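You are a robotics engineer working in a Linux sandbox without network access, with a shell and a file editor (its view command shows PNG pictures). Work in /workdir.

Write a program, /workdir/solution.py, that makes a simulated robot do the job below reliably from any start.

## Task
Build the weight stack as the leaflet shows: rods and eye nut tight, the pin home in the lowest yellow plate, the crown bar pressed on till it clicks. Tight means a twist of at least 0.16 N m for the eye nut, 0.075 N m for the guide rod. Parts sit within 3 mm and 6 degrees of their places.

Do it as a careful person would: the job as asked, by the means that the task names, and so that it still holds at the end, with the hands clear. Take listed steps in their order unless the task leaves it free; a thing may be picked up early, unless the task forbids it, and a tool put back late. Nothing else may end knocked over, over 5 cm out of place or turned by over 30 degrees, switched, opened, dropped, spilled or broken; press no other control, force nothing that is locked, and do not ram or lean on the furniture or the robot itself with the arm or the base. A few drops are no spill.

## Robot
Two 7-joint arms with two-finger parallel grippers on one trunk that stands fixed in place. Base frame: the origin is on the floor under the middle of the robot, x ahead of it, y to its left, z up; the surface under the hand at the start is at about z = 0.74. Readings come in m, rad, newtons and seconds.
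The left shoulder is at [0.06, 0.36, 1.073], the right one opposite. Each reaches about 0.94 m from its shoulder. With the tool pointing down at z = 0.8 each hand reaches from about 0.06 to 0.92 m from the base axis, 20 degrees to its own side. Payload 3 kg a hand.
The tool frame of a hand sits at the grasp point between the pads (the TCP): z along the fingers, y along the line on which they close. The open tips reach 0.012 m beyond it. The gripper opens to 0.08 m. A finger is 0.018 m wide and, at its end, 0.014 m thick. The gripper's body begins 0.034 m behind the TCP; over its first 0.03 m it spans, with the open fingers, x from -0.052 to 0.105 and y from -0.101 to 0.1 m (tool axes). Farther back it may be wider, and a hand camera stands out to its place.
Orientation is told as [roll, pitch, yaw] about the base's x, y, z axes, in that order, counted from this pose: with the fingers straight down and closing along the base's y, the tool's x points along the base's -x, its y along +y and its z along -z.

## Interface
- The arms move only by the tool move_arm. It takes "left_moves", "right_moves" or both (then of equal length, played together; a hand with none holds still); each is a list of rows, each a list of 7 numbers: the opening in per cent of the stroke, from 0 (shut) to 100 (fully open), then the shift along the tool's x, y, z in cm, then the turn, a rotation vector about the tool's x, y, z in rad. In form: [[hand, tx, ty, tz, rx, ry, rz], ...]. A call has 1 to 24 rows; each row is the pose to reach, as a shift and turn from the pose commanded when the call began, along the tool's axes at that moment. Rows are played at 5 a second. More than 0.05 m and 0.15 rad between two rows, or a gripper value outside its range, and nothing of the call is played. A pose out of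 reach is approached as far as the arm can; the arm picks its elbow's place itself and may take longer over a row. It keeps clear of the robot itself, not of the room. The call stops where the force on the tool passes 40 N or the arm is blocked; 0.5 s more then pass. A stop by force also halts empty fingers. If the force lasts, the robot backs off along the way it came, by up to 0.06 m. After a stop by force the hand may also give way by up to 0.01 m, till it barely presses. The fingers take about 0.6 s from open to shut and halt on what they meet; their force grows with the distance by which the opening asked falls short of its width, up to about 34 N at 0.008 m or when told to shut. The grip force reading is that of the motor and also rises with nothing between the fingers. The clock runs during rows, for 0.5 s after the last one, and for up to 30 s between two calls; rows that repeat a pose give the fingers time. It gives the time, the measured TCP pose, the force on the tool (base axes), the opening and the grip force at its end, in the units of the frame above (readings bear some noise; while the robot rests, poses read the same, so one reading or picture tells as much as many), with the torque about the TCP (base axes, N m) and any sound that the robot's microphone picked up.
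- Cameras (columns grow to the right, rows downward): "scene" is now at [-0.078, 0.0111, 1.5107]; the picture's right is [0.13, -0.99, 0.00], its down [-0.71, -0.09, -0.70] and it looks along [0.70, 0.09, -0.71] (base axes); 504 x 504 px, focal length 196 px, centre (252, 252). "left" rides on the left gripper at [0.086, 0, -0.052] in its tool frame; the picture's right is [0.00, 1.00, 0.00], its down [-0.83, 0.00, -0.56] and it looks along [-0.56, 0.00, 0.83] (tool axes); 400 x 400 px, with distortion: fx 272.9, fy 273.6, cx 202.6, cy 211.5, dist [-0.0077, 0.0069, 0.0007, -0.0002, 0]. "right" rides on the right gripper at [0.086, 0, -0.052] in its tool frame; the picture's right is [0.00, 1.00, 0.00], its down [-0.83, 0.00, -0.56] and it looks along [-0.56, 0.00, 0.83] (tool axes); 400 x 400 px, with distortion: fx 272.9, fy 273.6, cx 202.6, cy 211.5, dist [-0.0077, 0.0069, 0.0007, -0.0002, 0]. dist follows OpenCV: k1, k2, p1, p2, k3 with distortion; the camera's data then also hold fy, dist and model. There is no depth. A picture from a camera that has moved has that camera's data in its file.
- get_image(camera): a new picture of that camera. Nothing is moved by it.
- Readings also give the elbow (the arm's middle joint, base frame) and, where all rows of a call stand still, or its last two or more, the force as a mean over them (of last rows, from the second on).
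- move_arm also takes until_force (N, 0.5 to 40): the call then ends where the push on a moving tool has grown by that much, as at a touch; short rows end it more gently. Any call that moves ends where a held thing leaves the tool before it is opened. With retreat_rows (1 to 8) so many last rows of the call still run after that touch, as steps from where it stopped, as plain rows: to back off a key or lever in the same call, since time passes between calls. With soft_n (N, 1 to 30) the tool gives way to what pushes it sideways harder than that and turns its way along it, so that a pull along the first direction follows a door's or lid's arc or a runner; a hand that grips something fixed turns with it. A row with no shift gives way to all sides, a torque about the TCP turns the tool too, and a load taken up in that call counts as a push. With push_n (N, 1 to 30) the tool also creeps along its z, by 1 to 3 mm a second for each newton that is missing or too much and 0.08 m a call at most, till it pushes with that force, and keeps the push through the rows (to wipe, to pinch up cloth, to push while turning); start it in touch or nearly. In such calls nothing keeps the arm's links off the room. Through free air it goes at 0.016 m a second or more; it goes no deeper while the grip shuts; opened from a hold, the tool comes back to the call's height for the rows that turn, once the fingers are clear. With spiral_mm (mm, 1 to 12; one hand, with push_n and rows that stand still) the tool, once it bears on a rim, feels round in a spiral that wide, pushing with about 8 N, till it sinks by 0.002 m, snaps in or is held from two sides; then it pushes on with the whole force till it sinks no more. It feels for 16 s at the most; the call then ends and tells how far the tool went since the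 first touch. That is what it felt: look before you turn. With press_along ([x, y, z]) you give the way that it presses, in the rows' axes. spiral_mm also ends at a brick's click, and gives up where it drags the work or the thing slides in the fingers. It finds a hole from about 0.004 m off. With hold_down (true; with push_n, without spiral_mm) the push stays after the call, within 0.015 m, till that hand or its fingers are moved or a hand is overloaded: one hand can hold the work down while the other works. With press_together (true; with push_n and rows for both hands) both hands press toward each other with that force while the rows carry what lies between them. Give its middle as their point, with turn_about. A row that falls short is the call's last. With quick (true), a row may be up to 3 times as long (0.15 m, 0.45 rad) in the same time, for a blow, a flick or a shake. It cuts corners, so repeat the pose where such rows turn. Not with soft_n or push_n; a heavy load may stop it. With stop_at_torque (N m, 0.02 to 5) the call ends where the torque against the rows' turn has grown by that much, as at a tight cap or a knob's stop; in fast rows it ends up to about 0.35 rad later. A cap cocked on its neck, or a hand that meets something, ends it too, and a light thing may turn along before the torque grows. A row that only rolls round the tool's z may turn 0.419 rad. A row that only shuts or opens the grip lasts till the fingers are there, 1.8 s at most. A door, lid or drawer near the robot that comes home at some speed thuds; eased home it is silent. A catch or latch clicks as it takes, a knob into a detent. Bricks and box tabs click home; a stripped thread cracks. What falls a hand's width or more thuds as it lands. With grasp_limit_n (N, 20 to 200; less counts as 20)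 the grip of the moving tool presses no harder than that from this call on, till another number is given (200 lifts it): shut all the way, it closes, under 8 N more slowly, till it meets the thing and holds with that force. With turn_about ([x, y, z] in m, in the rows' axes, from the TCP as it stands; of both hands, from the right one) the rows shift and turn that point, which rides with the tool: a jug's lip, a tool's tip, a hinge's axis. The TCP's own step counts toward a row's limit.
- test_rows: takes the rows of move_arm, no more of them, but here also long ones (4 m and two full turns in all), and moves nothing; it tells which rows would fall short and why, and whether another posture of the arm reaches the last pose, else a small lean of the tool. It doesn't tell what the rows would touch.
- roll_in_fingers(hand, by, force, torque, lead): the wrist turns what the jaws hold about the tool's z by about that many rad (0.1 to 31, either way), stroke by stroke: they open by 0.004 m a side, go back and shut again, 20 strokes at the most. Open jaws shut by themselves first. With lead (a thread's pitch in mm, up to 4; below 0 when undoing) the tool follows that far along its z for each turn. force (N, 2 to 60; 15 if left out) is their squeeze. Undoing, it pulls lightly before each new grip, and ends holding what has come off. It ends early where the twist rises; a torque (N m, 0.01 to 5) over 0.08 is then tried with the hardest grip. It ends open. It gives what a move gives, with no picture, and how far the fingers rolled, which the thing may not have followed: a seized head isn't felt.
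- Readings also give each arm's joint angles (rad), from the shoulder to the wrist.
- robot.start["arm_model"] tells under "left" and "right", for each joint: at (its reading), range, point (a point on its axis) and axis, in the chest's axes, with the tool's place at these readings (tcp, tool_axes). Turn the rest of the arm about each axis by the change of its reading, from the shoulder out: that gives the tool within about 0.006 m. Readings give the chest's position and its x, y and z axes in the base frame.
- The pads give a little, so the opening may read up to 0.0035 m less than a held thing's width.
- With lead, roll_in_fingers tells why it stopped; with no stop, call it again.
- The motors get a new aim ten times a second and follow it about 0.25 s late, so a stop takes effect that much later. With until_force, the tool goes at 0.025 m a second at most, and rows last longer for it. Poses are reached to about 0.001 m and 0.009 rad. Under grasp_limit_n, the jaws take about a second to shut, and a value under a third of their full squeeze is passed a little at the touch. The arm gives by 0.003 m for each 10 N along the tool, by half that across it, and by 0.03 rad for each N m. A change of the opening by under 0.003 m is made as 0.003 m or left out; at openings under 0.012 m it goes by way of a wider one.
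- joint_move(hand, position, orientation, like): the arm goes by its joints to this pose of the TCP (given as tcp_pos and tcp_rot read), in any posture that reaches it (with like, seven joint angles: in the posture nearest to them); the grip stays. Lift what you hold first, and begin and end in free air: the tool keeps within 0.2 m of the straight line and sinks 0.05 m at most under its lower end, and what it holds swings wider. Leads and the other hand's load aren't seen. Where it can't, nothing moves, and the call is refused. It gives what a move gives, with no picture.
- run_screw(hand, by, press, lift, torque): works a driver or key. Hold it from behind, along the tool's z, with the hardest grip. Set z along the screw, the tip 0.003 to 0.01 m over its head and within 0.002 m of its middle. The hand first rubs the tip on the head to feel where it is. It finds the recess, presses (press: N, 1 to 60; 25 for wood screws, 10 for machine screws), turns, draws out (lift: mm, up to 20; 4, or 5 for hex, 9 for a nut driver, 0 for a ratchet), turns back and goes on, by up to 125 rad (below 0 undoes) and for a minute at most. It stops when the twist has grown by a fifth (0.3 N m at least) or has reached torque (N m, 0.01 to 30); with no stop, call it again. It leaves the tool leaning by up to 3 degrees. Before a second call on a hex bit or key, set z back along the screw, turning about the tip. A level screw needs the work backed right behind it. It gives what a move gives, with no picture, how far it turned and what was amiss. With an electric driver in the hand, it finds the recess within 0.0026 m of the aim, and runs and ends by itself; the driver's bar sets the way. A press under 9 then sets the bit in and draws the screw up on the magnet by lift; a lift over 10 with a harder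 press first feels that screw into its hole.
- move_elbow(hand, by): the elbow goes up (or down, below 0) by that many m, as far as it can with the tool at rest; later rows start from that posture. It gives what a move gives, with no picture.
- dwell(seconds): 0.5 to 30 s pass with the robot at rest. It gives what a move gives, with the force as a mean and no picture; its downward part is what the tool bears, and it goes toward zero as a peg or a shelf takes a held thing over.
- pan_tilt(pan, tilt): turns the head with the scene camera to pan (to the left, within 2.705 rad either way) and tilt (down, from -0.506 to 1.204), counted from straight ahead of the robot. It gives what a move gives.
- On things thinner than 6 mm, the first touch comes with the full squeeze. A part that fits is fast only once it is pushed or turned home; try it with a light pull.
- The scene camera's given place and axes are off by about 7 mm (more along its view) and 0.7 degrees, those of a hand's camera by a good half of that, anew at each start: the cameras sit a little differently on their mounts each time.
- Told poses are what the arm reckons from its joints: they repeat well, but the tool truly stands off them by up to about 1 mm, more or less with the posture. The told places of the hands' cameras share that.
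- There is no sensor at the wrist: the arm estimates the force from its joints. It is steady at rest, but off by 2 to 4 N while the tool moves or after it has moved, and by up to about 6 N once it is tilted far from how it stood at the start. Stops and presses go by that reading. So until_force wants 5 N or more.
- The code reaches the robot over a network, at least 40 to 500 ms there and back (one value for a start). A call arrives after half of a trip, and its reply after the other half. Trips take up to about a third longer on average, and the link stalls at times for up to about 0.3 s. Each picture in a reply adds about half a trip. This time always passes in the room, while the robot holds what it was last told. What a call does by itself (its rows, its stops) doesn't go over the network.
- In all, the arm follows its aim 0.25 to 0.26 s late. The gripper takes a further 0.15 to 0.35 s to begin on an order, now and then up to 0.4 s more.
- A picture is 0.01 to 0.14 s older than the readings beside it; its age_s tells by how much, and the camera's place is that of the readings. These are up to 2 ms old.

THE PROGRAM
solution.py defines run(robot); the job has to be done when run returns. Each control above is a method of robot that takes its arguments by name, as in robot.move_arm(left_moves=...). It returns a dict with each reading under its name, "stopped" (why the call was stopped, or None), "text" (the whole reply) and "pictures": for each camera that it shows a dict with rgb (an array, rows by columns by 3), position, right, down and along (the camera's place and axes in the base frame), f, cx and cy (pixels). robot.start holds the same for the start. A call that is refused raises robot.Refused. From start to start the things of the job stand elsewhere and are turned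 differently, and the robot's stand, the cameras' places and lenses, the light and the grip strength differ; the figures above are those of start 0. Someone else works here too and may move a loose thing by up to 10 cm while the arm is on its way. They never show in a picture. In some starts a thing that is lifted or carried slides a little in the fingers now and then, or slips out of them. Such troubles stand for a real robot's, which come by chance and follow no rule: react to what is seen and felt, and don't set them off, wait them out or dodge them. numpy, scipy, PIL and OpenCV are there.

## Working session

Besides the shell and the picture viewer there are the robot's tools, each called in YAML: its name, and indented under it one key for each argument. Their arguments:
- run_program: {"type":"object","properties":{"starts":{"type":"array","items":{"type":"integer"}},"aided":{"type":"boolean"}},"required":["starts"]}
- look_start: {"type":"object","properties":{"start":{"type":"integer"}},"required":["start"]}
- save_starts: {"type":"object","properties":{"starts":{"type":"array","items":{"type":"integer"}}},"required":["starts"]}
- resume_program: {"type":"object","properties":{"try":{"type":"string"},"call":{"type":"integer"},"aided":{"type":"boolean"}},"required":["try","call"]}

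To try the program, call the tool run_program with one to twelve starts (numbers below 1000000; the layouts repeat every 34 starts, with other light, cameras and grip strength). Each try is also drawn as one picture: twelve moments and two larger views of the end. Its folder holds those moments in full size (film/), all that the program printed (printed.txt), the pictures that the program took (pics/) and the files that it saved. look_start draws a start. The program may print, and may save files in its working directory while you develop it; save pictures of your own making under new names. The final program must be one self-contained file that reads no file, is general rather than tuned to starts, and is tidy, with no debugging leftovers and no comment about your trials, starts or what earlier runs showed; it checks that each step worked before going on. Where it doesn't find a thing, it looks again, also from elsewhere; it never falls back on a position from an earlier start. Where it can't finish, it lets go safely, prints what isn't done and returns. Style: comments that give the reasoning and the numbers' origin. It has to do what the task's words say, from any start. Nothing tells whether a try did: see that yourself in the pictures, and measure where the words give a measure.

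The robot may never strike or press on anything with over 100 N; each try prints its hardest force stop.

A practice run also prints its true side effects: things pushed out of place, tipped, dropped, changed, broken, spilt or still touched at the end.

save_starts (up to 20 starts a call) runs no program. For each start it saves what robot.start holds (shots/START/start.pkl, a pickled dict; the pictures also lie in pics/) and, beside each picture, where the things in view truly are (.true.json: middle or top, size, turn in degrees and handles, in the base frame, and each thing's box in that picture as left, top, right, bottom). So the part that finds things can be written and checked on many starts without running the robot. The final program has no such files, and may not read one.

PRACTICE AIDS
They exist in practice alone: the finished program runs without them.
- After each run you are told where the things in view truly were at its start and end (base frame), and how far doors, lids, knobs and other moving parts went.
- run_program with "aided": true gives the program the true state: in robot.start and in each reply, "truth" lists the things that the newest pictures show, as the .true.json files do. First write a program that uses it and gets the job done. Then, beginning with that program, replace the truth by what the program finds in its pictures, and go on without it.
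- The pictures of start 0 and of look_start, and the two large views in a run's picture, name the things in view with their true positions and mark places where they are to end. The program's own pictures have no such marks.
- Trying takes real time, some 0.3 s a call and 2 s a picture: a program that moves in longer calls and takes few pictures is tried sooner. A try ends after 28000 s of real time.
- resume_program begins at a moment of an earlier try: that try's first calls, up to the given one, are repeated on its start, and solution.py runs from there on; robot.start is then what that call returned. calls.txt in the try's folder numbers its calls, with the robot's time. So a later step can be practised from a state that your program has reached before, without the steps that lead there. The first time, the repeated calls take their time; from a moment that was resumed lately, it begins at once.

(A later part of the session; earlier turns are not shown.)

```bash
cd /workdir; cat src/d_kinematics.py src/e_arm.py src/f_motion.py
```

```text
# ----------------------------------------------------------------------------------------------
# A model of each arm, to foresee reach, joint limits and where the links will be
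# ----------------------------------------------------------------------------------------------
def cross(a, b):
    return np.array([a[1] * b[2] - a[2] * b[1], a[2] * b[0] - a[0] * b[2], a[0] * b[1] - a[1] * b[0]])


class Chain:
    def __init__(self, start, side):
        model = start["arm_model"][side]
        chest = pose(start["chest position"], np.array(start["chest axes"]).T)
        self.q0 = np.array(model["at"])
        self.low, self.high = np.array(model["range"]).T
        self.points = apply(chest, model["point"])
        self.axes = unit(np.array(model["axis"]) @ chest[:3, :3].T)
        axes = Rotation.from_matrix(np.array(model["tool_axes"]).T).as_matrix()
        self.tool = chest @ pose(model["tcp"], axes)
        self.sign = 1 if side == "left" else -1

    def forward(self, q):
        """The tool's pose, and a point on each joint's axis with that axis."""
        R, t = np.eye(3), np.zeros(3)
        points, axes = np.empty((7, 3)), np.empty((7, 3))
        for i in range(7):
            points[i], axes[i] = R @ self.points[i] + t, R @ self.axes[i]
            R = R @ rot(self.axes[i] * (q[i] - self.q0[i]))
            t = points[i] - R @ self.points[i]
        return pose(t, R) @ self.tool, points, axes

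    def inverse(self, T, seed, rounds=25):
        """The joint angles near `seed` that reach T, elbow up as the robot keeps it, or None."""
        q = np.array(seed, float)
        low, high = self.low + JOINT_MARGIN, self.high - JOINT_MARGIN
        low[3] = STRETCHED
        for _ in range(rounds):
            now, points, axes = self.forward(q)
            error = np.concatenate([T[:3, 3] - now[:3, 3], 0.3 * rotvec(T[:3, :3] @ now[:3, :3].T)])
            lever = now[:3, 3] - points
            J = np.vstack([np.cross(axes, lever).T, 0.3 * axes.T])
            # A seventh, weak equation keeps the elbow in the upright plane through shoulder and wrist.
            aside = unit(cross(EZ, points[4] - points[1]))
            swing = np.zeros(7)
            swing[:3] = np.cross(axes[:3], points[3] - points[:3]) @ aside
            J = np.vstack([J, 0.03 * swing])
            off = (points[3] - points[1]) @ aside
            if norm(error) < 0.5 * MM and abs(off) < 0.02:
                break
            step = np.linalg.solve(J.T @ J + 2e-5 * np.eye(7), J.T @ np.append(error, -0.03 * off))
            q = np.clip(q + step * min(1, 0.5 / max(np.abs(step).max(), 1e-9)), low, high)
        return q if norm(error) < 1.0 * MM else None

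    def stretch(self, T):
        """How far out the wrist is at T, as a share of the most that the arm can do."""
        return norm(T[:3, 3] - 0.207 * T[:3, 2] - self.points[1]) / 0.805

    def seeds(self, T, twists):
        """Rough postures for T, one for each twist of the forearm."""
        to = T[:3, 3] - 0.207 * T[:3, 2] - self.points[1]
        for twist in twists:
            far = np.hypot(to[0], to[1])
            q = np.array([-self.sign * np.arctan2(to[1], to[0]), 2.4 * (far - 0.48), 0,
                          np.clip(2.3 - 2.8 * (far - 0.48), 1.0, 2.8), twist, 0.9, 0])
            now, _, axes = self.forward(q)
            x = T[:3, 0] - now[:3, 2] * (now[:3, 2] @ T[:3, 0])
            roll = np.arctan2(cross(now[:3, 0], x) @ axes[6], now[:3, 0] @ x)
            middle = (self.low[6] + self.high[6]) / 2
            q[6] = np.clip(middle + wrap(roll - middle), self.low[6] + 0.2, self.high[6] - 0.2)
            yield q

    def postures(self, T, twists=(0,)):
        found = [self.inverse(T, seed) for seed in self.seeds(T, twists)]
        return [q for q in found if q is not None]

    def capsules(self, q):
        """The links as rows (end, end, radius, wanted clearance), and the tool's pose."""
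        T, points, axes = self.forward(q)
        shoulder, elbow, wrist = points[1], points[3], points[4]
        back = axes[4] * np.sign(axes[4] @ (elbow - wrist))
        inner = -self.sign * axes[5]  # the forearm's side plate stands out toward the other arm
        p, z = T[:3, 3], T[:3, 2]
        rows = [(shoulder, elbow, 0.075, 0.03),
                (elbow, wrist + 0.25 * back, 0.07, 0.03),
                (wrist + 0.30 * back, wrist + 0.13 * back, 0.06, 0.02),
                (wrist + 0.2 * back + 0.035 * inner, wrist + 0.08 * inner, 0.052, 0.018),
                (wrist, p - 0.207 * z, 0.055, 0.012),
                (p - 0.245 * z, p - 0.135 * z, 0.047, 0.008),
                (apply(T, (0.03, 0, -0.085)), apply(T, (0.08, 0, -0.06)), 0.008, 0.006)]
        return np.array([[*a, *b, r, c] for a, b, r, c in rows]), T


JOINT_MARGIN = 0.08
STRETCHED = 0.56  # the elbow's angle below which the robot lets rows fall short (0.46), with a margin


def hand_boxes(opening):
    """The gripper as rows (middle, half size, wanted clearance) in the tool's frame."""
    rows = [(0, 0, -0.092, 0.029, 0.103, 0.058, 0.006),  # body
            (-0.040, 0, -0.061, 0.012, 0.018, 0.018, 0.005),  # the small box on its back
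            (0.086, 0, -0.0525, 0.019, 0.016, 0.0185, 0.006)]  # camera
    for s in (-1, 1):
        rows += [(0, s * (opening / 2 + 0.007), 0.0015, 0.009, 0.007, 0.0105, 0.002),
                 (0, s * (opening / 2 + 0.016), -0.0215, 0.0105, 0.011, 0.0125, 0.002)]
    return np.array(rows)


CORNERS = np.array(list(itertools.product((-1, 1), repeat=3)))


def cloud(solids, step=0.006):
    """Rows (point, radius) that stand for the solids' surfaces."""
    out = [np.zeros((0, 4))]
    for solid in solids:
        half, radius = solid.half, 0.0
        if solid.round and half[2] > half[0]:
            radius, n = half[0], int(2 * half[2] / step) + 2
            points = np.linspace(-1, 1, n)[:, None] * (half[2] - 0.7 * radius) * EZ
        else:
            axes = [np.linspace(-h, h, int(np.ceil(2 * h / step)) + 1) for h in half]
            points = np.stack(np.meshgrid(*axes), -1).reshape(-1, 3)
            points = points[(np.abs(points) > half - 1e-6).any(1)]
            if solid.round:
                points[:, :2] *= np.minimum(1, half[0] / np.hypot(points[:, 0], points[:, 1]).clip(1e-9))[:, None]
        out.append(np.column_stack([apply(solid.T, points), np.full(len(points), radius)]))
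    return np.vstack(out)


def hand_clearance(T, opening, points, table, load=()):
    """By how much the gripper at T and its load keep more than the wanted distance from things."""
    boxes = hand_boxes(opening)
    lowest = T[2, 3] + boxes[:, :3] @ T[2, :3] - boxes[:, 3:6] @ np.abs(T[2, :3])
    least = (lowest - table - np.where(boxes[:, 6] > 0.002, boxes[:, 6], 0)).min()
    local = (points[:, :3] - T[:3, 3]) @ T[:3, :3]
    near = (np.abs(local - (0.025, 0, -0.06)) < np.array([0.11, 0.135, 0.12]) + points[:, 3:]).all(1)
    if near.any():
        d = np.abs(local[near, None] - boxes[:, :3]) - boxes[:, 3:6]
        d = np.linalg.norm(np.maximum(d, 0), axis=-1) + np.minimum(d.max(-1), 0)
        least = min(least, (d - boxes[:, 6] - points[near, 3:]).min())
    for solid in load:
        near = (np.abs(local - solid.T[:3, 3]) < norm(solid.half) + 0.04).all(1)
        if near.any():
            least = min(least, (solid.distance(local[near]) - points[near, 3]).min() - 0.008)
        placed = T @ solid.T
        least = min(least, placed[2, 3] - solid.half @ np.abs(placed[2, :3]) - table - 0.008)
    return float(least)


def link_clearance(capsules, points, table):
    a, b, need = capsules[:, :3], capsules[:, 3:6], capsules[:, 6] + capsules[:, 7]
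    least = (np.minimum(a[:, 2], b[:, 2]) - need - table).min()
    for k in range(len(capsules)):
        low, high = np.minimum(a[k], b[k]) - need[k] - 0.03, np.maximum(a[k], b[k]) + need[k] + 0.03
        near = points[((points[:, :3] > low - points[:, 3:]) & (points[:, :3] < high + points[:, 3:])).all(1)]
        if len(near):
            d, along = near[:, :3] - a[k], b[k] - a[k]
            t = np.clip(d @ along / (along @ along), 0, 1)
            least = min(least, (np.linalg.norm(d - t[:, None] * along, axis=1) - near[:, 3]).min() - need[k])
    return float(least)
# ----------------------------------------------------------------------------------------------
# The arms
# ----------------------------------------------------------------------------------------------
STROKE = 0.08


def between(A, B, t):
    return pose(A[:3, 3] + t * (B[:3, 3] - A[:3, 3]), A[:3, :3] @ rot(t * rotvec(inv(A) @ B)))


def ramp(A, B, step, angle=0.14):
    """Poses from A (left out) to B, no more than step and angle apart."""
    n = max(1, int(np.ceil(max(norm(B[:3, 3] - A[:3, 3]) / step, norm(rotvec(inv(A) @ B)) / angle))))
    return [between(A, B, k / n) for k in range(1, n + 1)]


def apart(A, B):
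    """One number for how far two poses differ; a radian counts as 0.1 m."""
    return norm(A[:3, 3] - B[:3, 3]) + 0.1 * norm(rotvec(inv(A) @ B))


class Trouble(Exception):
    """A move did not go as planned; the step is begun again."""


class Arm:
    def __init__(self, robot, side):
        self.robot, self.side = robot, side
        self.sign = 1 if side == "left" else -1
        self.chain = Chain(robot.start, side)
        self.fix = HERE  # corrects the camera's mount
        self.bias = np.zeros(3)  # brings this arm's reckoning into line with the other's
        self.wood = None
        self.grip = STROKE  # the opening asked for
        self.thing, self.held = None, None  # what the hand holds, and its pose in the tool's frame
        self.way_out = None  # in a tight place: the pose to which the hand can back out straight
        self.clicked = False
        self.read(robot.start)
        self.aim = self.T  # the pose commanded last: rows count from it

    @property
    def load(self):
        return [s.moved(self.held) for s in self.thing.bulk] if self.thing else []

    def read(self, reply):
        key = self.side + "_"
        roll, pitch, yaw = reply[key + "tcp_rot"]
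        self.T = tool_pose(reply[key + "tcp_pos"] + self.bias, yaw, pitch, roll)
        self.q = np.array(reply[key + "joint angles"])
        self.opening, self.squeeze = reply[key + "gripper_width"], reply[key + "grasp_force"]
        self.force, self.torque = np.array(reply[key + "force"]), np.array(reply[key + "wrist_torque"])
        self.text = reply["text"]
        self.clicked |= "snap" in self.text or "click" in self.text
        return reply

    def rows(self, poses):
        percent = float(np.clip(self.grip / STROKE * 100, 0, 100))
        steps = [inv(self.aim) @ P for P in poses]
        return [[percent, *map(float, D[:3, 3] * 100), *map(float, rotvec(D))] for D in steps]

    def play(self, poses, **options):
        """Play poses as rows. False if a touch or twist that was asked for ended them."""
        feeling = {"until_force", "stop_at_torque", "spiral_mm"} & set(options)
        while poses:
            n = 1
            while n < min(24, len(poses)) and norm(rotvec(inv(self.aim) @ poses[n])) < 3.0:
                n += 1
            stopped = self.read(self.robot.move_arm(**{self.side + "_moves": self.rows(poses[:n])}, **options))["stopped"]
            played, poses = [self.aim] + poses[:n], poses[n:]
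            short = "out of reach" in self.text
            if "on the row's line" in self.text:
                line_ = [between(A, B, t) for A, B in zip(played, played[1:]) for t in np.linspace(0, 1, 12)]
                self.aim = min(line_, key=lambda P: apart(P, self.T))
            elif stopped or short or "push_n" in options or "soft_n" in options:
                self.aim = self.T
            else:
                self.aim = played[-1]
            if short or "left the tool" in self.text or (stopped and not feeling):
                raise Trouble(f"{self.side} arm: {stopped or 'a pose was out of reach'}")
            if stopped:
                return False
        return True

    def go(self, target, step=0.045, hold=1, **options):
        return self.play(ramp(self.aim, target, step) + [target] * hold, **options)

    def by(self, d, step=0.02, hold=0, **options):
        return self.go(pose(d) @ self.aim, step, hold, **options)

    def feel(self, target, force=8, step=0.005):
        """Move slowly to target. False if the tool met something on the way."""
        return self.go(target, step, until_force=force)

    def settle(self, target, within=0.3 * MM, point=(0, 0, 0)):
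        """Joint friction leaves the tool up to 1 mm short: aim beyond by what that point of it misses."""
        self.go(target, 0.015, hold=2)
        for _ in range(3):
            missing = apply(target, point) - apply(self.T, point)
            if norm(missing) < within:
                return
            self.by(0.8 * missing, hold=2)

    def jaws(self, opening):
        self.grip = opening
        self.play([self.aim] * 2)

    def take(self, thing, squeeze=0.0):
        """Shut the jaws on the thing; they bring its middle onto their own."""
        self.jaws(squeeze)
        self.thing, self.held = thing, inv(self.T) @ thing.T

    def release(self, opening):
        if self.thing:
            self.thing.T = self.T @ self.held
        self.thing = None
        self.jaws(opening)

    def leave(self, to=None, **options):
        """Back out without turning. False if a touch that was asked for ended that."""
        self.way_out = self.way_out if to is None else to
        if self.way_out is not None and self.by(self.way_out[:3, 3] - self.aim[:3, 3], **options):
            self.way_out = None
        return self.way_out is None

    def roll(self, by, torque):
        """Screw in what is between the jaws (the threads are M8, pitch 1.25 mm). True once it is that tight."""
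        self.read(self.robot.roll_in_fingers(hand=self.side, by=float(by), force=30, torque=torque, lead=1.25))
        self.aim, self.grip = self.T, self.opening
        return "rose to the torque" in self.text

    def raise_elbow(self):
        """The ways are planned with the elbow over the line from shoulder to wrist, but it drifts aside."""
        points = self.chain.forward(self.q)[1]
        off = (points[3] - points[1]) @ unit(cross(EZ, points[4] - points[1]))
        if abs(off) > 0.08:
            self.read(self.robot.move_elbow(hand=self.side, by=0.2))
            LOG("elbow", self.side, off, self.q[2], (self.T - self.aim)[:3, 3])
            self.aim = self.T

    def look(self):
        picture = self.robot.get_image(camera=self.side)["pictures"][self.side]
        view = View(picture, self.opening, self.bias, self.fix)
        view.wood = self.wood
        return view

    def solids(self):
        return [box(2 * b[3:6], b[:3]).moved(self.T) for b in hand_boxes(self.opening)]

    def holds(self):
        widths = {"rod": (0.012,), "head": (0.036,), "nut": (0.006, 0.020)}.get(self.thing.kind)
        # The pads give, so the opening reads up to 3.5 mm short.
        return self.squeeze > 2 and any(-0.0037 < self.opening - w < 0.002 for w in widths or [KINDS[self.thing.kind].width])

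    def check_hold(self):
        if not self.holds():
            LOG("bad hold", self.thing.kind, self.side, self.opening, self.squeeze, self.T[:3, 3])
            raise Trouble(f"the {self.side} hand does not hold the {self.thing.kind} as it should")

    def without_load(self):
        twin = copy.copy(self)
        twin.thing = None
        return twin

    def points(self):
        """The arm as an obstacle to the other one."""
        balls = [np.append(c[:3] + t * (c[3:6] - c[:3]), c[6])
                 for c in self.chain.capsules(self.q)[0] for t in np.linspace(0, 1, 8)]
        return np.vstack(balls + [cloud(self.solids() + [s.moved(self.T) for s in self.load], 0.012)])
# ----------------------------------------------------------------------------------------------
# What is where, and ways through it
# ----------------------------------------------------------------------------------------------
TABLE = 0.74


class Thing:
    def __init__(self, kind, part, T):
        self.kind, self.part, self.T = kind, part, T
        self.bulk = getattr(part, "bulk", part.solids)
        self.skin = cloud(self.bulk, {"clutter": 0.012, "wall": 0.04}.get(kind, 0.006))
        self.resting = T  # how it lay when it was last picked up
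        self.entered = False  # in its hole or on its rods, so that it can be let go
        self.built = False  # finished, and seen in its place

    def at(self, T):
        """The same thing imagined at another pose."""
        twin = copy.copy(self)
        twin.T = T
        return twin

    @property
    def p(self):
        return self.T[:3, 3]

    @property
    def top(self):
        return self.points()[:, 2].max()

    def solids(self):
        return [s.moved(self.T) for s in self.part.solids]

    def points(self):
        return np.column_stack([apply(self.T, self.skin[:, :3]), self.skin[:, 3]])


class Space:
    """The obstacles as one arm meets them, with its present opening and load."""

    def __init__(self, arm, things, opening=None, load=()):
        self.chain = arm.chain
        self.points = np.vstack([np.zeros((0, 4))] + [t.points() for t in things])
        self.points = self.points[self.points[:, 2] > TABLE + 2 * MM]
        self.opening = arm.opening if opening is None else opening
        self.load = load

    def hand(self, T):
        return hand_clearance(T, self.opening, self.points, TABLE, self.load)

    def clearance(self, q):
        capsules, T = self.chain.capsules(q)
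        return min(self.hand(T), link_clearance(capsules, self.points, TABLE))

    def straight(self, q, target, least=0.0):
        """The posture at the end of a straight move to target, if the arm gets there clear."""
        for T in ramp(self.chain.forward(q)[0], target, 0.02):
            q = self.chain.inverse(T, q)
            if q is None or self.clearance(q) < least:
                return None
        return q

    def sweep(self, a, b, least):
        """Poses on the way from posture a to b with all joints turning evenly, if it is clear."""
        A, B = self.chain.forward(a)[0], self.chain.forward(b)[0]
        n = int(max(norm(A[:3, 3] - B[:3, 3]) / 0.015, np.abs(a - b).max() / 0.1)) + 1
        order = sorted(range(1, n + 1), key=lambda k: -(k & -k))  # coarse first, to fail early
        if any(self.clearance(a + (b - a) * k / n) < least for k in order):
            return None
        return [self.chain.forward(a + (b - a) * k / n)[0] for k in range(1, n + 1)]

    def raised(self, q, z):
        """The posture lifted to the height z, drawn in where the arm's length asks for it."""
        T = self.chain.forward(q)[0]
        if T[2, 3] >= z:
            return q
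        inward = unit((self.chain.points[1] - T[:3, 3]) * (1, 1, 0))
        for drawn in (0, 0.03, 0.07, 0.12):
            up = self.chain.inverse(pose((z - T[2, 3]) * EZ + drawn * inward) @ T, q)
            if up is not None:
                return up
        return None

    def route(self, a, b):
        """Poses from posture a to b: direct, else over the things in between."""
        ends = [min(0, self.clearance(q) - 0.001) for q in (a, b)]
        for z in (0, 0.86, 0.94, 1.05, 1.13, 1.26):
            stops = [a, self.raised(a, z), self.raised(b, z), b]
            if any(q is None for q in stops):
                continue
            legs = []
            least = [ends[0], min(ends[0] * (stops[1] is a), ends[1] * (stops[2] is b)), ends[1]]
            for k in (1, 0, 2):
                legs.append([] if stops[k] is stops[k + 1] else self.sweep(stops[k], stops[k + 1], least[k]))
                if legs[-1] is None:
                    break
            else:
                return legs[1] + legs[0] + legs[2]
        return None


def thinned(start, poses, step=0.045, angle=0.135):
    """As few of the poses as keep each row within the robot's limits."""
    out = [start]
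    for T, ahead in zip(poses, poses[1:] + [None]):
        if ahead is None or norm(ahead[:3, 3] - out[-1][:3, 3]) > step or norm(rotvec(inv(out[-1]) @ ahead)) > angle:
            out += ramp(out[-1], T, step + 0.002, angle + 0.005)
    return out[1:]
```

```bash
cd /workdir; cat src/g_finding.py src/h_planning.py
```

```text
# ----------------------------------------------------------------------------------------------
# Finding things: colour classes on a map seen from above, then the edge fit
# ----------------------------------------------------------------------------------------------
OTHER, RED, YELLOW, GREEN, BLUE, DARK, PALE, GREY = range(8)
CELL = 0.003
AREA = (0.18, 1.11, -0.72, 0.81)  # x and y limits of the map: all that the arms can reach


def tones(rgb):
    """Log red over green, log blue over green, and log brightness: light shifts only the last."""
    log = np.log(rgb + 8)
    return np.stack([log[..., 0] - log[..., 1], log[..., 2] - log[..., 1], log.mean(-1)], -1)


def wood_tint(views):
    """The table's tint in one camera: the commonest warm tint in its pictures."""
    tints = np.vstack([tones(v.img[::4, ::4]).reshape(-1, 3)[:, :2] for v in views])
    tint = np.array([0.11, -0.19])
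    for width in (0.12, 0.08, 0.05, 0.04):
        tint = np.median(tints[np.linalg.norm(tints - tint, axis=1) < width], axis=0)
    return tint


def rise(x, a, b):
    return np.clip((x - a) / (b - a), 0, 1)


def classes(view):
    """How far each pixel belongs to each class, 0 to 1.

    Against the wood, which keeps its tint within 0.05 in sun and shade, grey parts lie at
    (-0.11, 0.2), red at (0.75, 0.1), yellow at (0.05, -0.75) and green at (-0.6, -0.3).
    """
    if view.classes is None:
        t = tones(view.img)
        u, v, light = t[..., 0] - view.wood[0], t[..., 1] - view.wood[1], t[..., 2]
        odd = rise(np.hypot(u, v), 0.07, 0.13)
        odd[(view.img[..., 0] > 245) & (np.abs(u) < 0.2) & (np.abs(v) < 0.11)] = 0  # wood in full sun
        wood = cv2.resize(np.dstack([(1 - odd) * light, 1 - odd]), (50, 50), interpolation=cv2.INTER_AREA)
        wood = cv2.GaussianBlur(wood, (0, 0), 3) + 0.02 * wood.mean((0, 1)) + 1e-6
        light = light - cv2.resize(wood[..., 0] / wood[..., 1], light.shape[::-1])
        plain = rise(np.hypot(u + 0.08, v - 0.15), 0.32, 0.22)
        dark = plain * rise(light, -0.35, -0.7)
        maps = [np.maximum(odd, rise(light, -0.6, -0.9)),
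                rise(u, 0.2, 0.4) * rise(v, -0.2, -0.05),
                rise(v, -0.2, -0.4) * rise(np.abs(u), 0.3, 0.2),
                rise(u, -0.2, -0.35) * rise(v, 0.05, -0.08),
                rise(v, 0.4, 0.6) * rise(v + u, 0.05, 0.2),
                dark, plain * odd * rise(light, -0.15, 0.1), plain * np.maximum(odd, dark)]
        view.classes = np.dstack(maps).astype(np.float32)
    return view.classes


def clear_sight(view, solids):
    """1 where the picture is free of the camera's own fingers and of the given solids."""
    mask = np.ones(view.rgb.shape[:2], np.float32)
    for solid in view.fingers() + list(solids):
        corners = apply(solid.T, CORNERS * (solid.half + 2 * MM))
        if ((corners - view.eye) @ view.cam[:3, 2]).min() > 0.005:
            cv2.fillConvexPoly(mask, cv2.convexHull(view.project(corners).astype(np.int32)), 0)
    return mask


class Map:
    """The colour classes on the level z, averaged over the views that see each cell."""

    def __init__(self, views, z, area=AREA, solids=()):
        self.corner = np.array(area[::2])
        xs, ys = np.arange(area[0], area[1], CELL), np.arange(area[2], area[3], CELL)
        self.points = np.stack(np.meshgrid(xs, ys, [z], indexing="ij"), -1)[:, :, 0]
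        total = np.zeros((len(xs), len(ys), 8), np.float32)
        weights = np.zeros((len(xs), len(ys)), np.float32)
        for view in views:
            sight = self.points - view.eye
            near = sight @ view.cam[:3, 2] > 0.68 * np.linalg.norm(sight, axis=-1)
            if not near.any():
                continue
            uv = view.project(self.points[near])
            # Steep views count most: they show the least of a thing's sides and shadow.
            weight = view.inside(uv) * view.sample(uv, clear_sight(view, solids)) * unit(sight[near])[:, 2] ** 4
            total[near] += view.sample(uv, classes(view)) * weight[:, None]
            weights[near] += weight
        self.seen = weights > 0.02
        self.share = total / np.maximum(weights, 0.02)[..., None]

    def covered(self, things, margin):
        """The cells within margin of the things' outlines."""
        mask = np.zeros(self.seen.shape, np.uint8)
        for solid in (s for thing in things for s in thing.solids()):
            corners = self.cell(apply(solid.T, CORNERS * (solid.half + margin)))
            cv2.fillConvexPoly(mask, cv2.convexHull(corners[:, ::-1].astype(np.int32)), 1)
        return mask > 0

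    def cell(self, points):
        return np.round((np.asarray(points)[..., :2] - self.corner) / CELL).astype(int)

    def bars(self, layer, size, count, least):
        """Poses where a rectangle of that size is full of the layer and its surround is not."""
        n = int(np.hypot(*size[:2]) / 2 / CELL) + 5
        grid = np.stack(np.meshgrid(*[np.arange(-n, n + 1) * CELL] * 2, indexing="ij"), -1)
        yaws, scores = np.arange(36) * np.pi / 36, []
        for yaw in yaws:
            out = (np.abs(grid @ rot(yaw * EZ)[:2, :2]) - np.array(size[:2]) / 2).max(-1)
            inner, outer = rise(out, CELL / 2, -CELL / 2), rise(np.abs(out - 0.008), 0.006, 0.003)
            scores.append(cv2.filter2D(layer, -1, inner / inner.sum() - 0.7 * outer / outer.sum()))
        best, found = np.max(scores, axis=0), []
        while len(found) < count and best.max() > least:
            i, j = np.unravel_index(best.argmax(), best.shape)
            found.append(flat(*self.points[i, j], yaws[np.argmax([s[i, j] for s in scores])]))
            taken = np.abs(apply(inv(found[-1]), self.points))[..., :2] < np.array(size[:2]) * (0.75, 0.8)
            best[taken.all(-1)] = 0
        return found

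    def spots(self, layer, radius, count, least, surround=0.7):
        """Places where a disc of that radius is full of the layer and its surround is not."""
        n = int(radius / CELL) + 5
        out = np.hypot(*np.meshgrid(*[np.arange(-n, n + 1) * CELL] * 2)) - radius
        inner, outer = rise(out, CELL / 2, -CELL / 2), rise(np.abs(out - 0.009), 0.005, 0.003)
        score, found = cv2.filter2D(layer, -1, inner / inner.sum() - surround * outer / outer.sum()), []
        while len(found) < count and score.max() > least:
            found.append(self.points[np.unravel_index(score.argmax(), score.shape)])
            score[np.linalg.norm(self.points - found[-1], axis=-1) < 1.8 * radius] = 0
        return found


def best_views(views, p, count=3, solids=()):
    """The nearest views that show the place p."""
    around = p + 0.02 * np.array([[0, 0, 0], EX, -EX, EY, -EY])
    return sorted((v for v in views if v.sees(around, solids).sum() >= 3), key=lambda v: norm(v.eye - p))[:count]


def solids_of(things):
    return [s for thing in things for s in thing.solids()]


def find_base(views):
    """The large grey plate with a yellow stripe along one side; the stripe tells its front."""
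    chart = Map(views, TABLE + BASE.size[2])
    yellow = cv2.dilate(chart.share[..., YELLOW], np.ones((7, 7)))
    stripe = line((-0.09, -0.052, 0), (0.09, -0.052, 0), 20)[:, :3]

    def striped(T):
        i, j = np.clip(chart.cell(apply(T, stripe)), 0, np.array(yellow.shape) - 1).T
        return np.median(yellow[i, j])

    poses = [T @ shift(z=-BASE.size[2] / 2) @ turn(z=a)
             for T in chart.bars(chart.share[..., GREY], BASE.size, 4, 0.3) for a in (0, np.pi)]
    return max((T for T in poses if striped(T) > 0.08), key=striped, default=None)


def find_fixture(views, part, height, size):
    """A tall thing on the table, by the grey face of that size at that height."""
    chart, best = Map(views, TABLE + height), Fit(None)
    for T in chart.bars(chart.share[..., GREY], size, 25, 0.15):
        near = best_views(views, T[:3, 3], 4)
        if near:
            T = search(part, shift(z=-height) @ T, near[0],
                       {0: span(0.009, 0.0015), 1: span(0.012, 0.0015), 5: span(0.09, 0.045)})[0]
            best = max(best, fit(part, T, near, ON_TABLE), key=lambda f: f.share)
        if best.share > 0.6:
            break
    return best.T if best.share > 0.45 else None


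ON_TABLE = np.array([0.005, 0.005, 0, 0, 0, 0.1])  # what is unknown of a thing that lies flat


class Kind:
    """A kind of loose part: its model, colour class, resting height, and how it is gripped."""

    def __init__(self, name, part, colour, count, height, width, squeeze=0.0):
        self.name, self.part, self.colour, self.count = name, part, colour, count
        self.height, self.width, self.squeeze = height, width, squeeze
        self.unknown = ON_TABLE * (1, 1, 1, 1, 1, part is not BUFFER)


# A buffer is rubber: jaws set 3.5 mm under its width hold it with 5 N and leave its hole round.
KINDS = {k.name: k for k in (
    Kind("red", PLATE, RED, 4, 0.006, 0.036), Kind("yellow", PLATE, YELLOW, 3, 0.006, 0.036),
    Kind("green", PLATE, GREEN, 3, 0.006, 0.036), Kind("crown", CROWN, PALE, 1, 0.006, 0.032),
    Kind("buffer", BUFFER, DARK, 4, 0.007, 0.030, 0.0265), Kind("pin", PIN, BLUE, 1, 0.0105, 0.021),
    Kind("nut", NUT, OTHER, 1, 0.0115, 0.020))}


def guesses(chart, kind, free):
    """For each blob of the kind's colour and size on the free cells, the poses that it may have."""
    layer, z = chart.share[..., kind.colour] * free, TABLE + kind.height
    if isinstance(kind.part, Bar):
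        layer = layer + 0.3 * ~chart.seen * cv2.dilate(layer, np.ones((21, 21)))
        return [[flat(*T[:2, 3], z, yaw_of(T))] for T in chart.bars(layer, kind.part.size, kind.count + 2, 0.2)]
    if kind.part is BUFFER:
        return [[flat(*p[:2], z)] for p in chart.spots(layer, 0.014, kind.count + 3, 0.25)]
    return [[flat(*p[:2], z, a) for a in np.arange(16) * np.pi / 8] for p in chart.spots(layer, 0.011, 3, 0.15)]


def nut_near(views, p, solids=()):
    """The nut's pose near p, and how well its outline there parts steel from wood.

    Polished steel is full of false edges, so the outline is placed first and the edges only refine it.
    """
    balls = np.vstack([circle(RING_AT * EZ, 0.013, 24, EX, EZ)[:, :4] * (1, 1, 1, 0) + (0, 0, 0, 0.003)]
                      + [circle(z * EZ, 0.006, 8)[:, :4] * (1, 1, 1, 0) + (0, 0, 0, 0.004) for z in (-0.003, 0.003)])
    sheet = np.array(list(itertools.product(span(0.03, 0.002), repeat=2)))
    steps = np.array([(x, y, 0) for x in span(0.016, 0.002) for y in span(0.016, 0.002)])
    layers = [cv2.GaussianBlur((classes(v)[..., GREY] + classes(v)[..., PALE]) / 2, (0, 0), 1) for v in views]

    def outline_scores(T, steps):
        total = 0
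        for view, layer in zip(views, layers):
            middle = apply(T, 0.016 * EZ)
            scale = view.f[0] / ((middle - view.eye) @ view.cam[:3, 2])
            uv = view.project(middle) + sheet * scale
            gap = np.linalg.norm(uv[:, None] - view.project(apply(T, balls[:, :3])), axis=-1) / scale
            gap = (gap - balls[:, 3]).min(1)
            moved = (view.project(middle + steps) - view.project(middle))[:, None]
            for cells, sign in ((gap < -0.5 * MM, 1), ((gap > 0.001) & (gap < 0.005), -1)):
                total = total + sign * view.sample(uv[cells] + moved, layer).mean(1)
        return total / len(views)

    trials = []
    for rest, yaw in itertools.product(NUT_RESTS, np.arange(24) * np.pi / 12):
        T = flat(*p[:2], TABLE, yaw) @ rest
        T[:2, 3] -= 0.015 * T[:2, 2]
        scores = outline_scores(T, steps)
        trials.append((scores.max(), pose(steps[scores.argmax()]) @ T @ inv(rest), rest))
    results = []
    for _, T, rest in sorted(trials, key=lambda t: -t[0])[:6]:
        f = close_fit(Group((NUT, rest)), T, views, (0.003, 0.003, 0.0007, 0, 0, 0.15), 0.003, solids)
        results.append(Fit(f.T @ rest, (f.share + outline_scores(f.T @ rest, np.zeros((1, 3)))[0]) / 2))
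    return max(results, key=lambda f: f.share)


def find_loose(views, kinds, known, area=AREA):
    """The parts of these kinds that lie on the table apart from the known things, best first."""
    tall = solids_of(t for t in known if t.top > TABLE + 0.03)
    chart = Map(views, TABLE + 0.011, area, tall)
    free = ~chart.covered(known, 0.004) & ~chart.covered([t for t in known if t.kind == "clutter"], 0.015)
    found = []
    for kind in kinds:
        fits = []
        if kind.part is NUT:
            spots = chart.spots(chart.share[..., OTHER] * free, 0.015, 5, 0.1)
            fits = [nut_near(near, p, tall) for p in spots if (near := best_views(views, p, 3, tall))]
        for poses in [] if kind.part is NUT else guesses(chart, kind, free):
            near = best_views(views, poses[0][:3, 3], 3, tall)
            scale = max(1, 0.25 / norm(near[0].eye - poses[0][:3, 3])) if near else 1
            rough = [fit(kind.part, T, near[:2], kind.unknown, (5 * scale, 3 * scale, 2), tall) for T in poses]
            fits.append(fit(kind.part, max(rough, key=lambda f: f.share).T, near, kind.unknown, (3, 2, 1.5), tall))
        new = []
        for f in sorted(fits, key=lambda f: -f.share):
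            # True parts show 0.6 to 1 of their edges, look-alikes under 0.5.
            if f.share > (0.35 if kind.part is NUT else 0.55) and all(norm(f.T[:3, 3] - t.p) > 0.02 for t in new):
                new.append(Thing(kind.name, kind.part, f.T))
        found += new[:kind.count]
        free &= ~chart.covered(new[:kind.count], 0.008)
    return found


class Clutter:
    """Things that are no part of the job, as upright blocks on their footprints."""

    def __init__(self, solids):
        self.solids = solids


def find_clutter(views, known):
    """The table's outline, and what stands on it besides the known things.

    The racks of the kit next door are 0.11 m tall. The leaflets, large and pale, lean back by 31
    degrees from their front edge and reach 0.27 m.
    """
    chart = Map(views, TABLE + 0.004, solids=solids_of(t for t in known if t.top > TABLE + 0.03))

    def opened(mask, n):
        return cv2.morphologyEx(mask.astype(np.uint8), cv2.MORPH_OPEN, np.ones((n, n)))

    def blobs(mask):
        return [c[:, 0, ::-1] * CELL + chart.corner
                for c in cv2.findContours(mask, cv2.RETR_EXTERNAL, cv2.CHAIN_APPROX_SIMPLE)[0]]

    wood = opened(chart.seen & (chart.share[..., OTHER] < 0.3), 15)
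    outline = max(blobs(wood), key=lambda c: cv2.contourArea(c.astype(np.float32)))
    low, high = outline.min(0), outline.max(0)
    on_table = ((chart.points[..., :2] > low + 0.02) & (chart.points[..., :2] < high - 0.02)).all(-1)
    taken = opened((chart.share[..., OTHER] > 0.55) & on_table & ~chart.covered(known, 0.012), 5)
    taken = opened(cv2.morphologyEx(taken, cv2.MORPH_CLOSE, np.ones((5, 5))), 15)
    things = []
    for blob in blobs(taken):
        (x, y), (a, b), degrees = cv2.minAreaRect(blob.astype(np.float32))
        yaw = wrap(np.radians(degrees), np.pi / 2)
        a, b = (a, b) if abs(wrap(np.radians(degrees) - yaw, np.pi)) < 0.1 else (b, a)
        T = flat(x, y, TABLE, yaw)
        inside = (np.abs(apply(inv(T), chart.points)[..., :2]) < (a / 2, b / 2)).all(-1)
        if x + a / 2 > high[0] - 0.06 and a > 0.08:
            solids = [box((0.1, b + 0.004, 0.31), (0.05, 0, 0.155)).moved(shift(x=-a / 2 - 0.003) @ turn(y=0.5))]
        else:
            solids = [box((a + 0.006, b + 0.006, 0.115), (0, 0, 0.0575))]
        things.append(Thing("clutter", Clutter(solids), T))
    things.append(Thing("wall", Clutter([box((MM, 1.5, 0.4), (0, 0, 0.2))]), flat(high[0], 0, TABLE)))
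    return (low[0], high[0], low[1], high[1]), things
# ----------------------------------------------------------------------------------------------
# Choosing grips
# ----------------------------------------------------------------------------------------------
HOVER = 0.04
TIP_GAP = 2.5 * MM  # between the fingertips and the table: the arm is good to about 1.5 mm


def tip_drop(pitch):
    """How far the fingers' lowest corner lies under the TCP."""
    return 0.012 * np.cos(pitch) + 0.009 * abs(np.sin(pitch))


class Grip:
    """A tool pose on a part. A `fitting` grip serves to build the part in, others only to move it."""

    def __init__(self, T, openings, cost, fitting):
        self.T, self.openings, self.cost, self.fitting = T, openings, cost, fitting
        self.arm, self.opening, self.above = None, None, None


def grips(thing):
    """The grips on a part that lies on the table, best first.

    Leaning the hand gains reach (0.08 m at 30 degrees) and gets it out from under other things.
    """
    p, yaw, width = thing.p, yaw_of(thing.T), KINDS[thing.kind].width
    pitches = (0, 0.15, -0.15, 0.3, -0.33, 0.45, 0.6, 0.75)
    out = []

    def add(at, yaw, pitch, cost, fitting, z=None, width=width):
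        T = tool_pose((*at[:2], TABLE + TIP_GAP + tip_drop(pitch) if z is None else z), yaw, pitch)
        cost += abs(pitch) + 2 * (not fitting)
        out.append(Grip(T, (width + 0.012, width + 0.006), cost, fitting))
        if z is None:
            # Wide open and to one side: the closing jaws then slide the part over to the middle.
            aside = (STROKE - width) / 2 - 0.003
            out.extend(Grip(T @ shift(y=y), (STROKE,), cost + 0.5, fitting) for y in (-aside, aside))

    if thing.part is BUFFER:
        for a, pitch in itertools.product(np.arange(16) * np.pi / 8, pitches):
            add(p, a, pitch, 0.02 * abs(wrap(a)), True)
    elif thing.part is PIN:
        # It goes into the stack from a hand that leans back, so that the hand's body stays clear.
        for a, pitch in itertools.product((0, np.pi), pitches):
            add(apply(thing.T, -0.003 * EX), yaw + a, pitch, 0, a == 0 and pitch < -0.3)
    elif thing.part is NUT and thing.T[2, 2] > 0.9:
        for a, pitch in itertools.product((0, np.pi), pitches):
            add(p, yaw + a, pitch, 0, pitch == 0, p[2] + RING_AT + 0.0175, 0.006)
    elif thing.part is NUT:
        # By the collar, the camera on the side of the mouth: that leaves the ring to the other hand.
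        for a, pitch in itertools.product((-np.pi / 2, np.pi / 2), pitches):
            add(apply(thing.T, -0.003 * EZ), yaw + a, pitch, 0, a < 0 and -0.2 < pitch < 0.4)
    else:
        for a, pitch, x in itertools.product((0, np.pi), pitches, (0, 0.02, -0.02, 0.035, -0.035, 0.052, -0.052)):
            add(apply(thing.T, x * EX), yaw + a, pitch, 12 * abs(x), x == 0 and abs(pitch) < 0.2)
    return sorted(out, key=lambda g: g.cost)


def plan_grip(arms, candidates, things, routed=True):
    """The first of the candidates that an arm can come down on, and get to, clear of the things."""
    spaces = {arm: Space(arm, things) for arm in arms}
    for grip in candidates:
        for arm in sorted(arms, key=lambda arm: arm.chain.stretch(grip.T)):
            space = spaces[arm]
            for space.opening in grip.openings:
                if arm.chain.stretch(grip.T) > 1 or space.hand(grip.T) < 0:
                    continue
                for q in arm.chain.postures(grip.T):
                    above = space.straight(q, shift(z=HOVER) @ grip.T) if space.clearance(q) >= 0 else None
                    if above is not None and (not routed or space.route(arm.q, above) is not None):
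                        grip.arm, grip.opening, grip.above = arm, space.opening, above
                        return grip
                break
    return None


def presses(arm, thing):
    """Tool poses that set the shut fingertips, or one open finger, on top of a part to drag it."""
    out, top = [], thing.top
    if thing.part is NUT:  # the finger would slide off its round collar, but it nests in the ring
        thing = thing.at(thing.T @ shift(z=RING_AT + 0.002))
        top = thing.p[2] + 0.003
    outward = np.arctan2(*(thing.p - arm.chain.points[1])[1::-1])
    places = (0, 0.028, -0.028, 0.055, -0.055) if isinstance(thing.part, Bar) else (0,)
    leans = [(0, 0)] + list(itertools.product((0.15, 0.3, 0.45, 0.6, 0.8), (0, 0.5, -0.5, 1, -1, 1.6, -1.6)))
    for (lean, way), spin, finger in itertools.product(leans, np.arange(12) * np.pi / 6, (0, 1, -1)):
        R = rot((outward + way) * EZ) @ rot(-lean * EY) @ rot(spin * EZ) @ DOWN
        tips = CORNERS[1::2] * (0.009, 0.007 if finger else 0.014, 0.012) + finger * (STROKE / 2 + 0.007) * EY
        corners = tips @ R.T
        touching = corners[corners[:, 2] < corners[:, 2].min() + MM].mean(0)
        for x in places:
            T = pose(np.append(apply(thing.T, x * EX)[:2], top) - touching, R)
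            if arm.chain.stretch(T) < 1:
                cost = 12 * abs(x) + 0.3 * lean + 0.1 * abs(way) + 0.1 * abs(np.sin(2 * spin)) + 0.2 * abs(finger)
                out.append(Grip(T, (STROKE * abs(finger),), cost, False))
                out[-1].along = x
    return out


def towed(T, along, step):
    """Where a part at T ends when its point `along` from the middle is dragged by `step`.

    A bar swings in like a trailer whose axle lies beyond its middle, at (length squared / 12) / along.
    """
    if along == 0:
        return pose(step) @ T
    hitch, axle = apply(T, along * EX) + step, apply(T, -(0.13 ** 2 / 12) / along * EX)
    way = unit(hitch - axle) * np.sign(along)
    return frame(hitch - along * way, EZ, way)


def plan_drag(arms, thing, things, table):
    """A press on the part, and the tool's path to where a hand can grip the part.

    Where no press gets that far, the path ends with the part as near to the robot as may be.
    """
    spaces = {arm: Space(arm, things) for arm in arms}
    around = spaces[arms[0]].points
    around = around[(around[:, 2] < thing.top + 0.01) & (np.linalg.norm(around[:, :3] - thing.p, axis=1) < 0.36)]
    known = {}

    def room(T):
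        gaps = [(s.distance(around[:, :3]) - around[:, 3]).min(initial=1) for s in thing.at(T).solids()]
        return min(*gaps, T[0, 3] - table[0] - 0.07, table[3] - T[1, 3] - 0.07, 0.008)

    def grippable(T):
        key = round(T[0, 3] / 0.012), round(T[1, 3] / 0.012), round(yaw_of(T) / 0.2)
        if key not in known:
            known[key] = plan_grip(arms, grips(thing.at(T)), things + [thing.at(T)], False) is not None
        return known[key]

    def far(T):
        ends = apply(T, np.outer((-1, 1), 0.05 * EX) if isinstance(thing.part, Bar) else np.zeros((1, 3)))
        return min(norm((end - arm.chain.points[1])[:2]) for arm in arms for end in ends)

    def paths(space, press):
        """Shortest first, the paths (tool pose, part pose) on which both stay clear."""
        queue = [(0, (0, 0), [(press.T, thing.T)], space.chain.inverse(press.T, press.above))]
        seen = {(0, 0)}
        while queue:
            length, node, path, q = heapq.heappop(queue)
            yield path
            for d in sorted(itertools.product((-1, 0, 1), repeat=2), key=norm):
                ahead, step = (node[0] + d[0], node[1] + d[1]), 0.015 * np.array([*d, 0])
                tool, part = pose(step) @ path[-1][0], towed(path[-1][1], press.along, step)
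                if ahead in seen or length > 0.2 or room(part) < room(path[-1][1]):
                    continue
                seen.add(ahead)
                there = space.chain.inverse(tool, q) if space.chain.stretch(tool) < 1 and space.hand(tool) >= 0 else None
                if there is not None and space.clearance(there) >= 0:
                    heapq.heappush(queue, (length + norm(step), ahead, path + [(tool, part)], there))

    best, tried = (far(thing.T) - 0.015, None), 0
    for arm, press in sorted(((arm, g) for arm in arms for g in presses(arm, thing)), key=lambda c: c[1].cost):
        spaces[arm].opening = press.openings[0]
        if spaces[arm].hand(shift(z=-0.004) @ press.T) < 0 or plan_grip([arm], [press], things) is None:
            continue
        for path in paths(spaces[arm], press):
            tried += 1
            if len(path) > 2 and grippable(path[-2][1]) and grippable(path[-1][1]):
                return press, path[1:], True
            if far(path[-1][1]) < best[0]:
                best = far(path[-1][1]), (press, path[1:], False)
        if tried > 1500:
            break
    return best[1]
```

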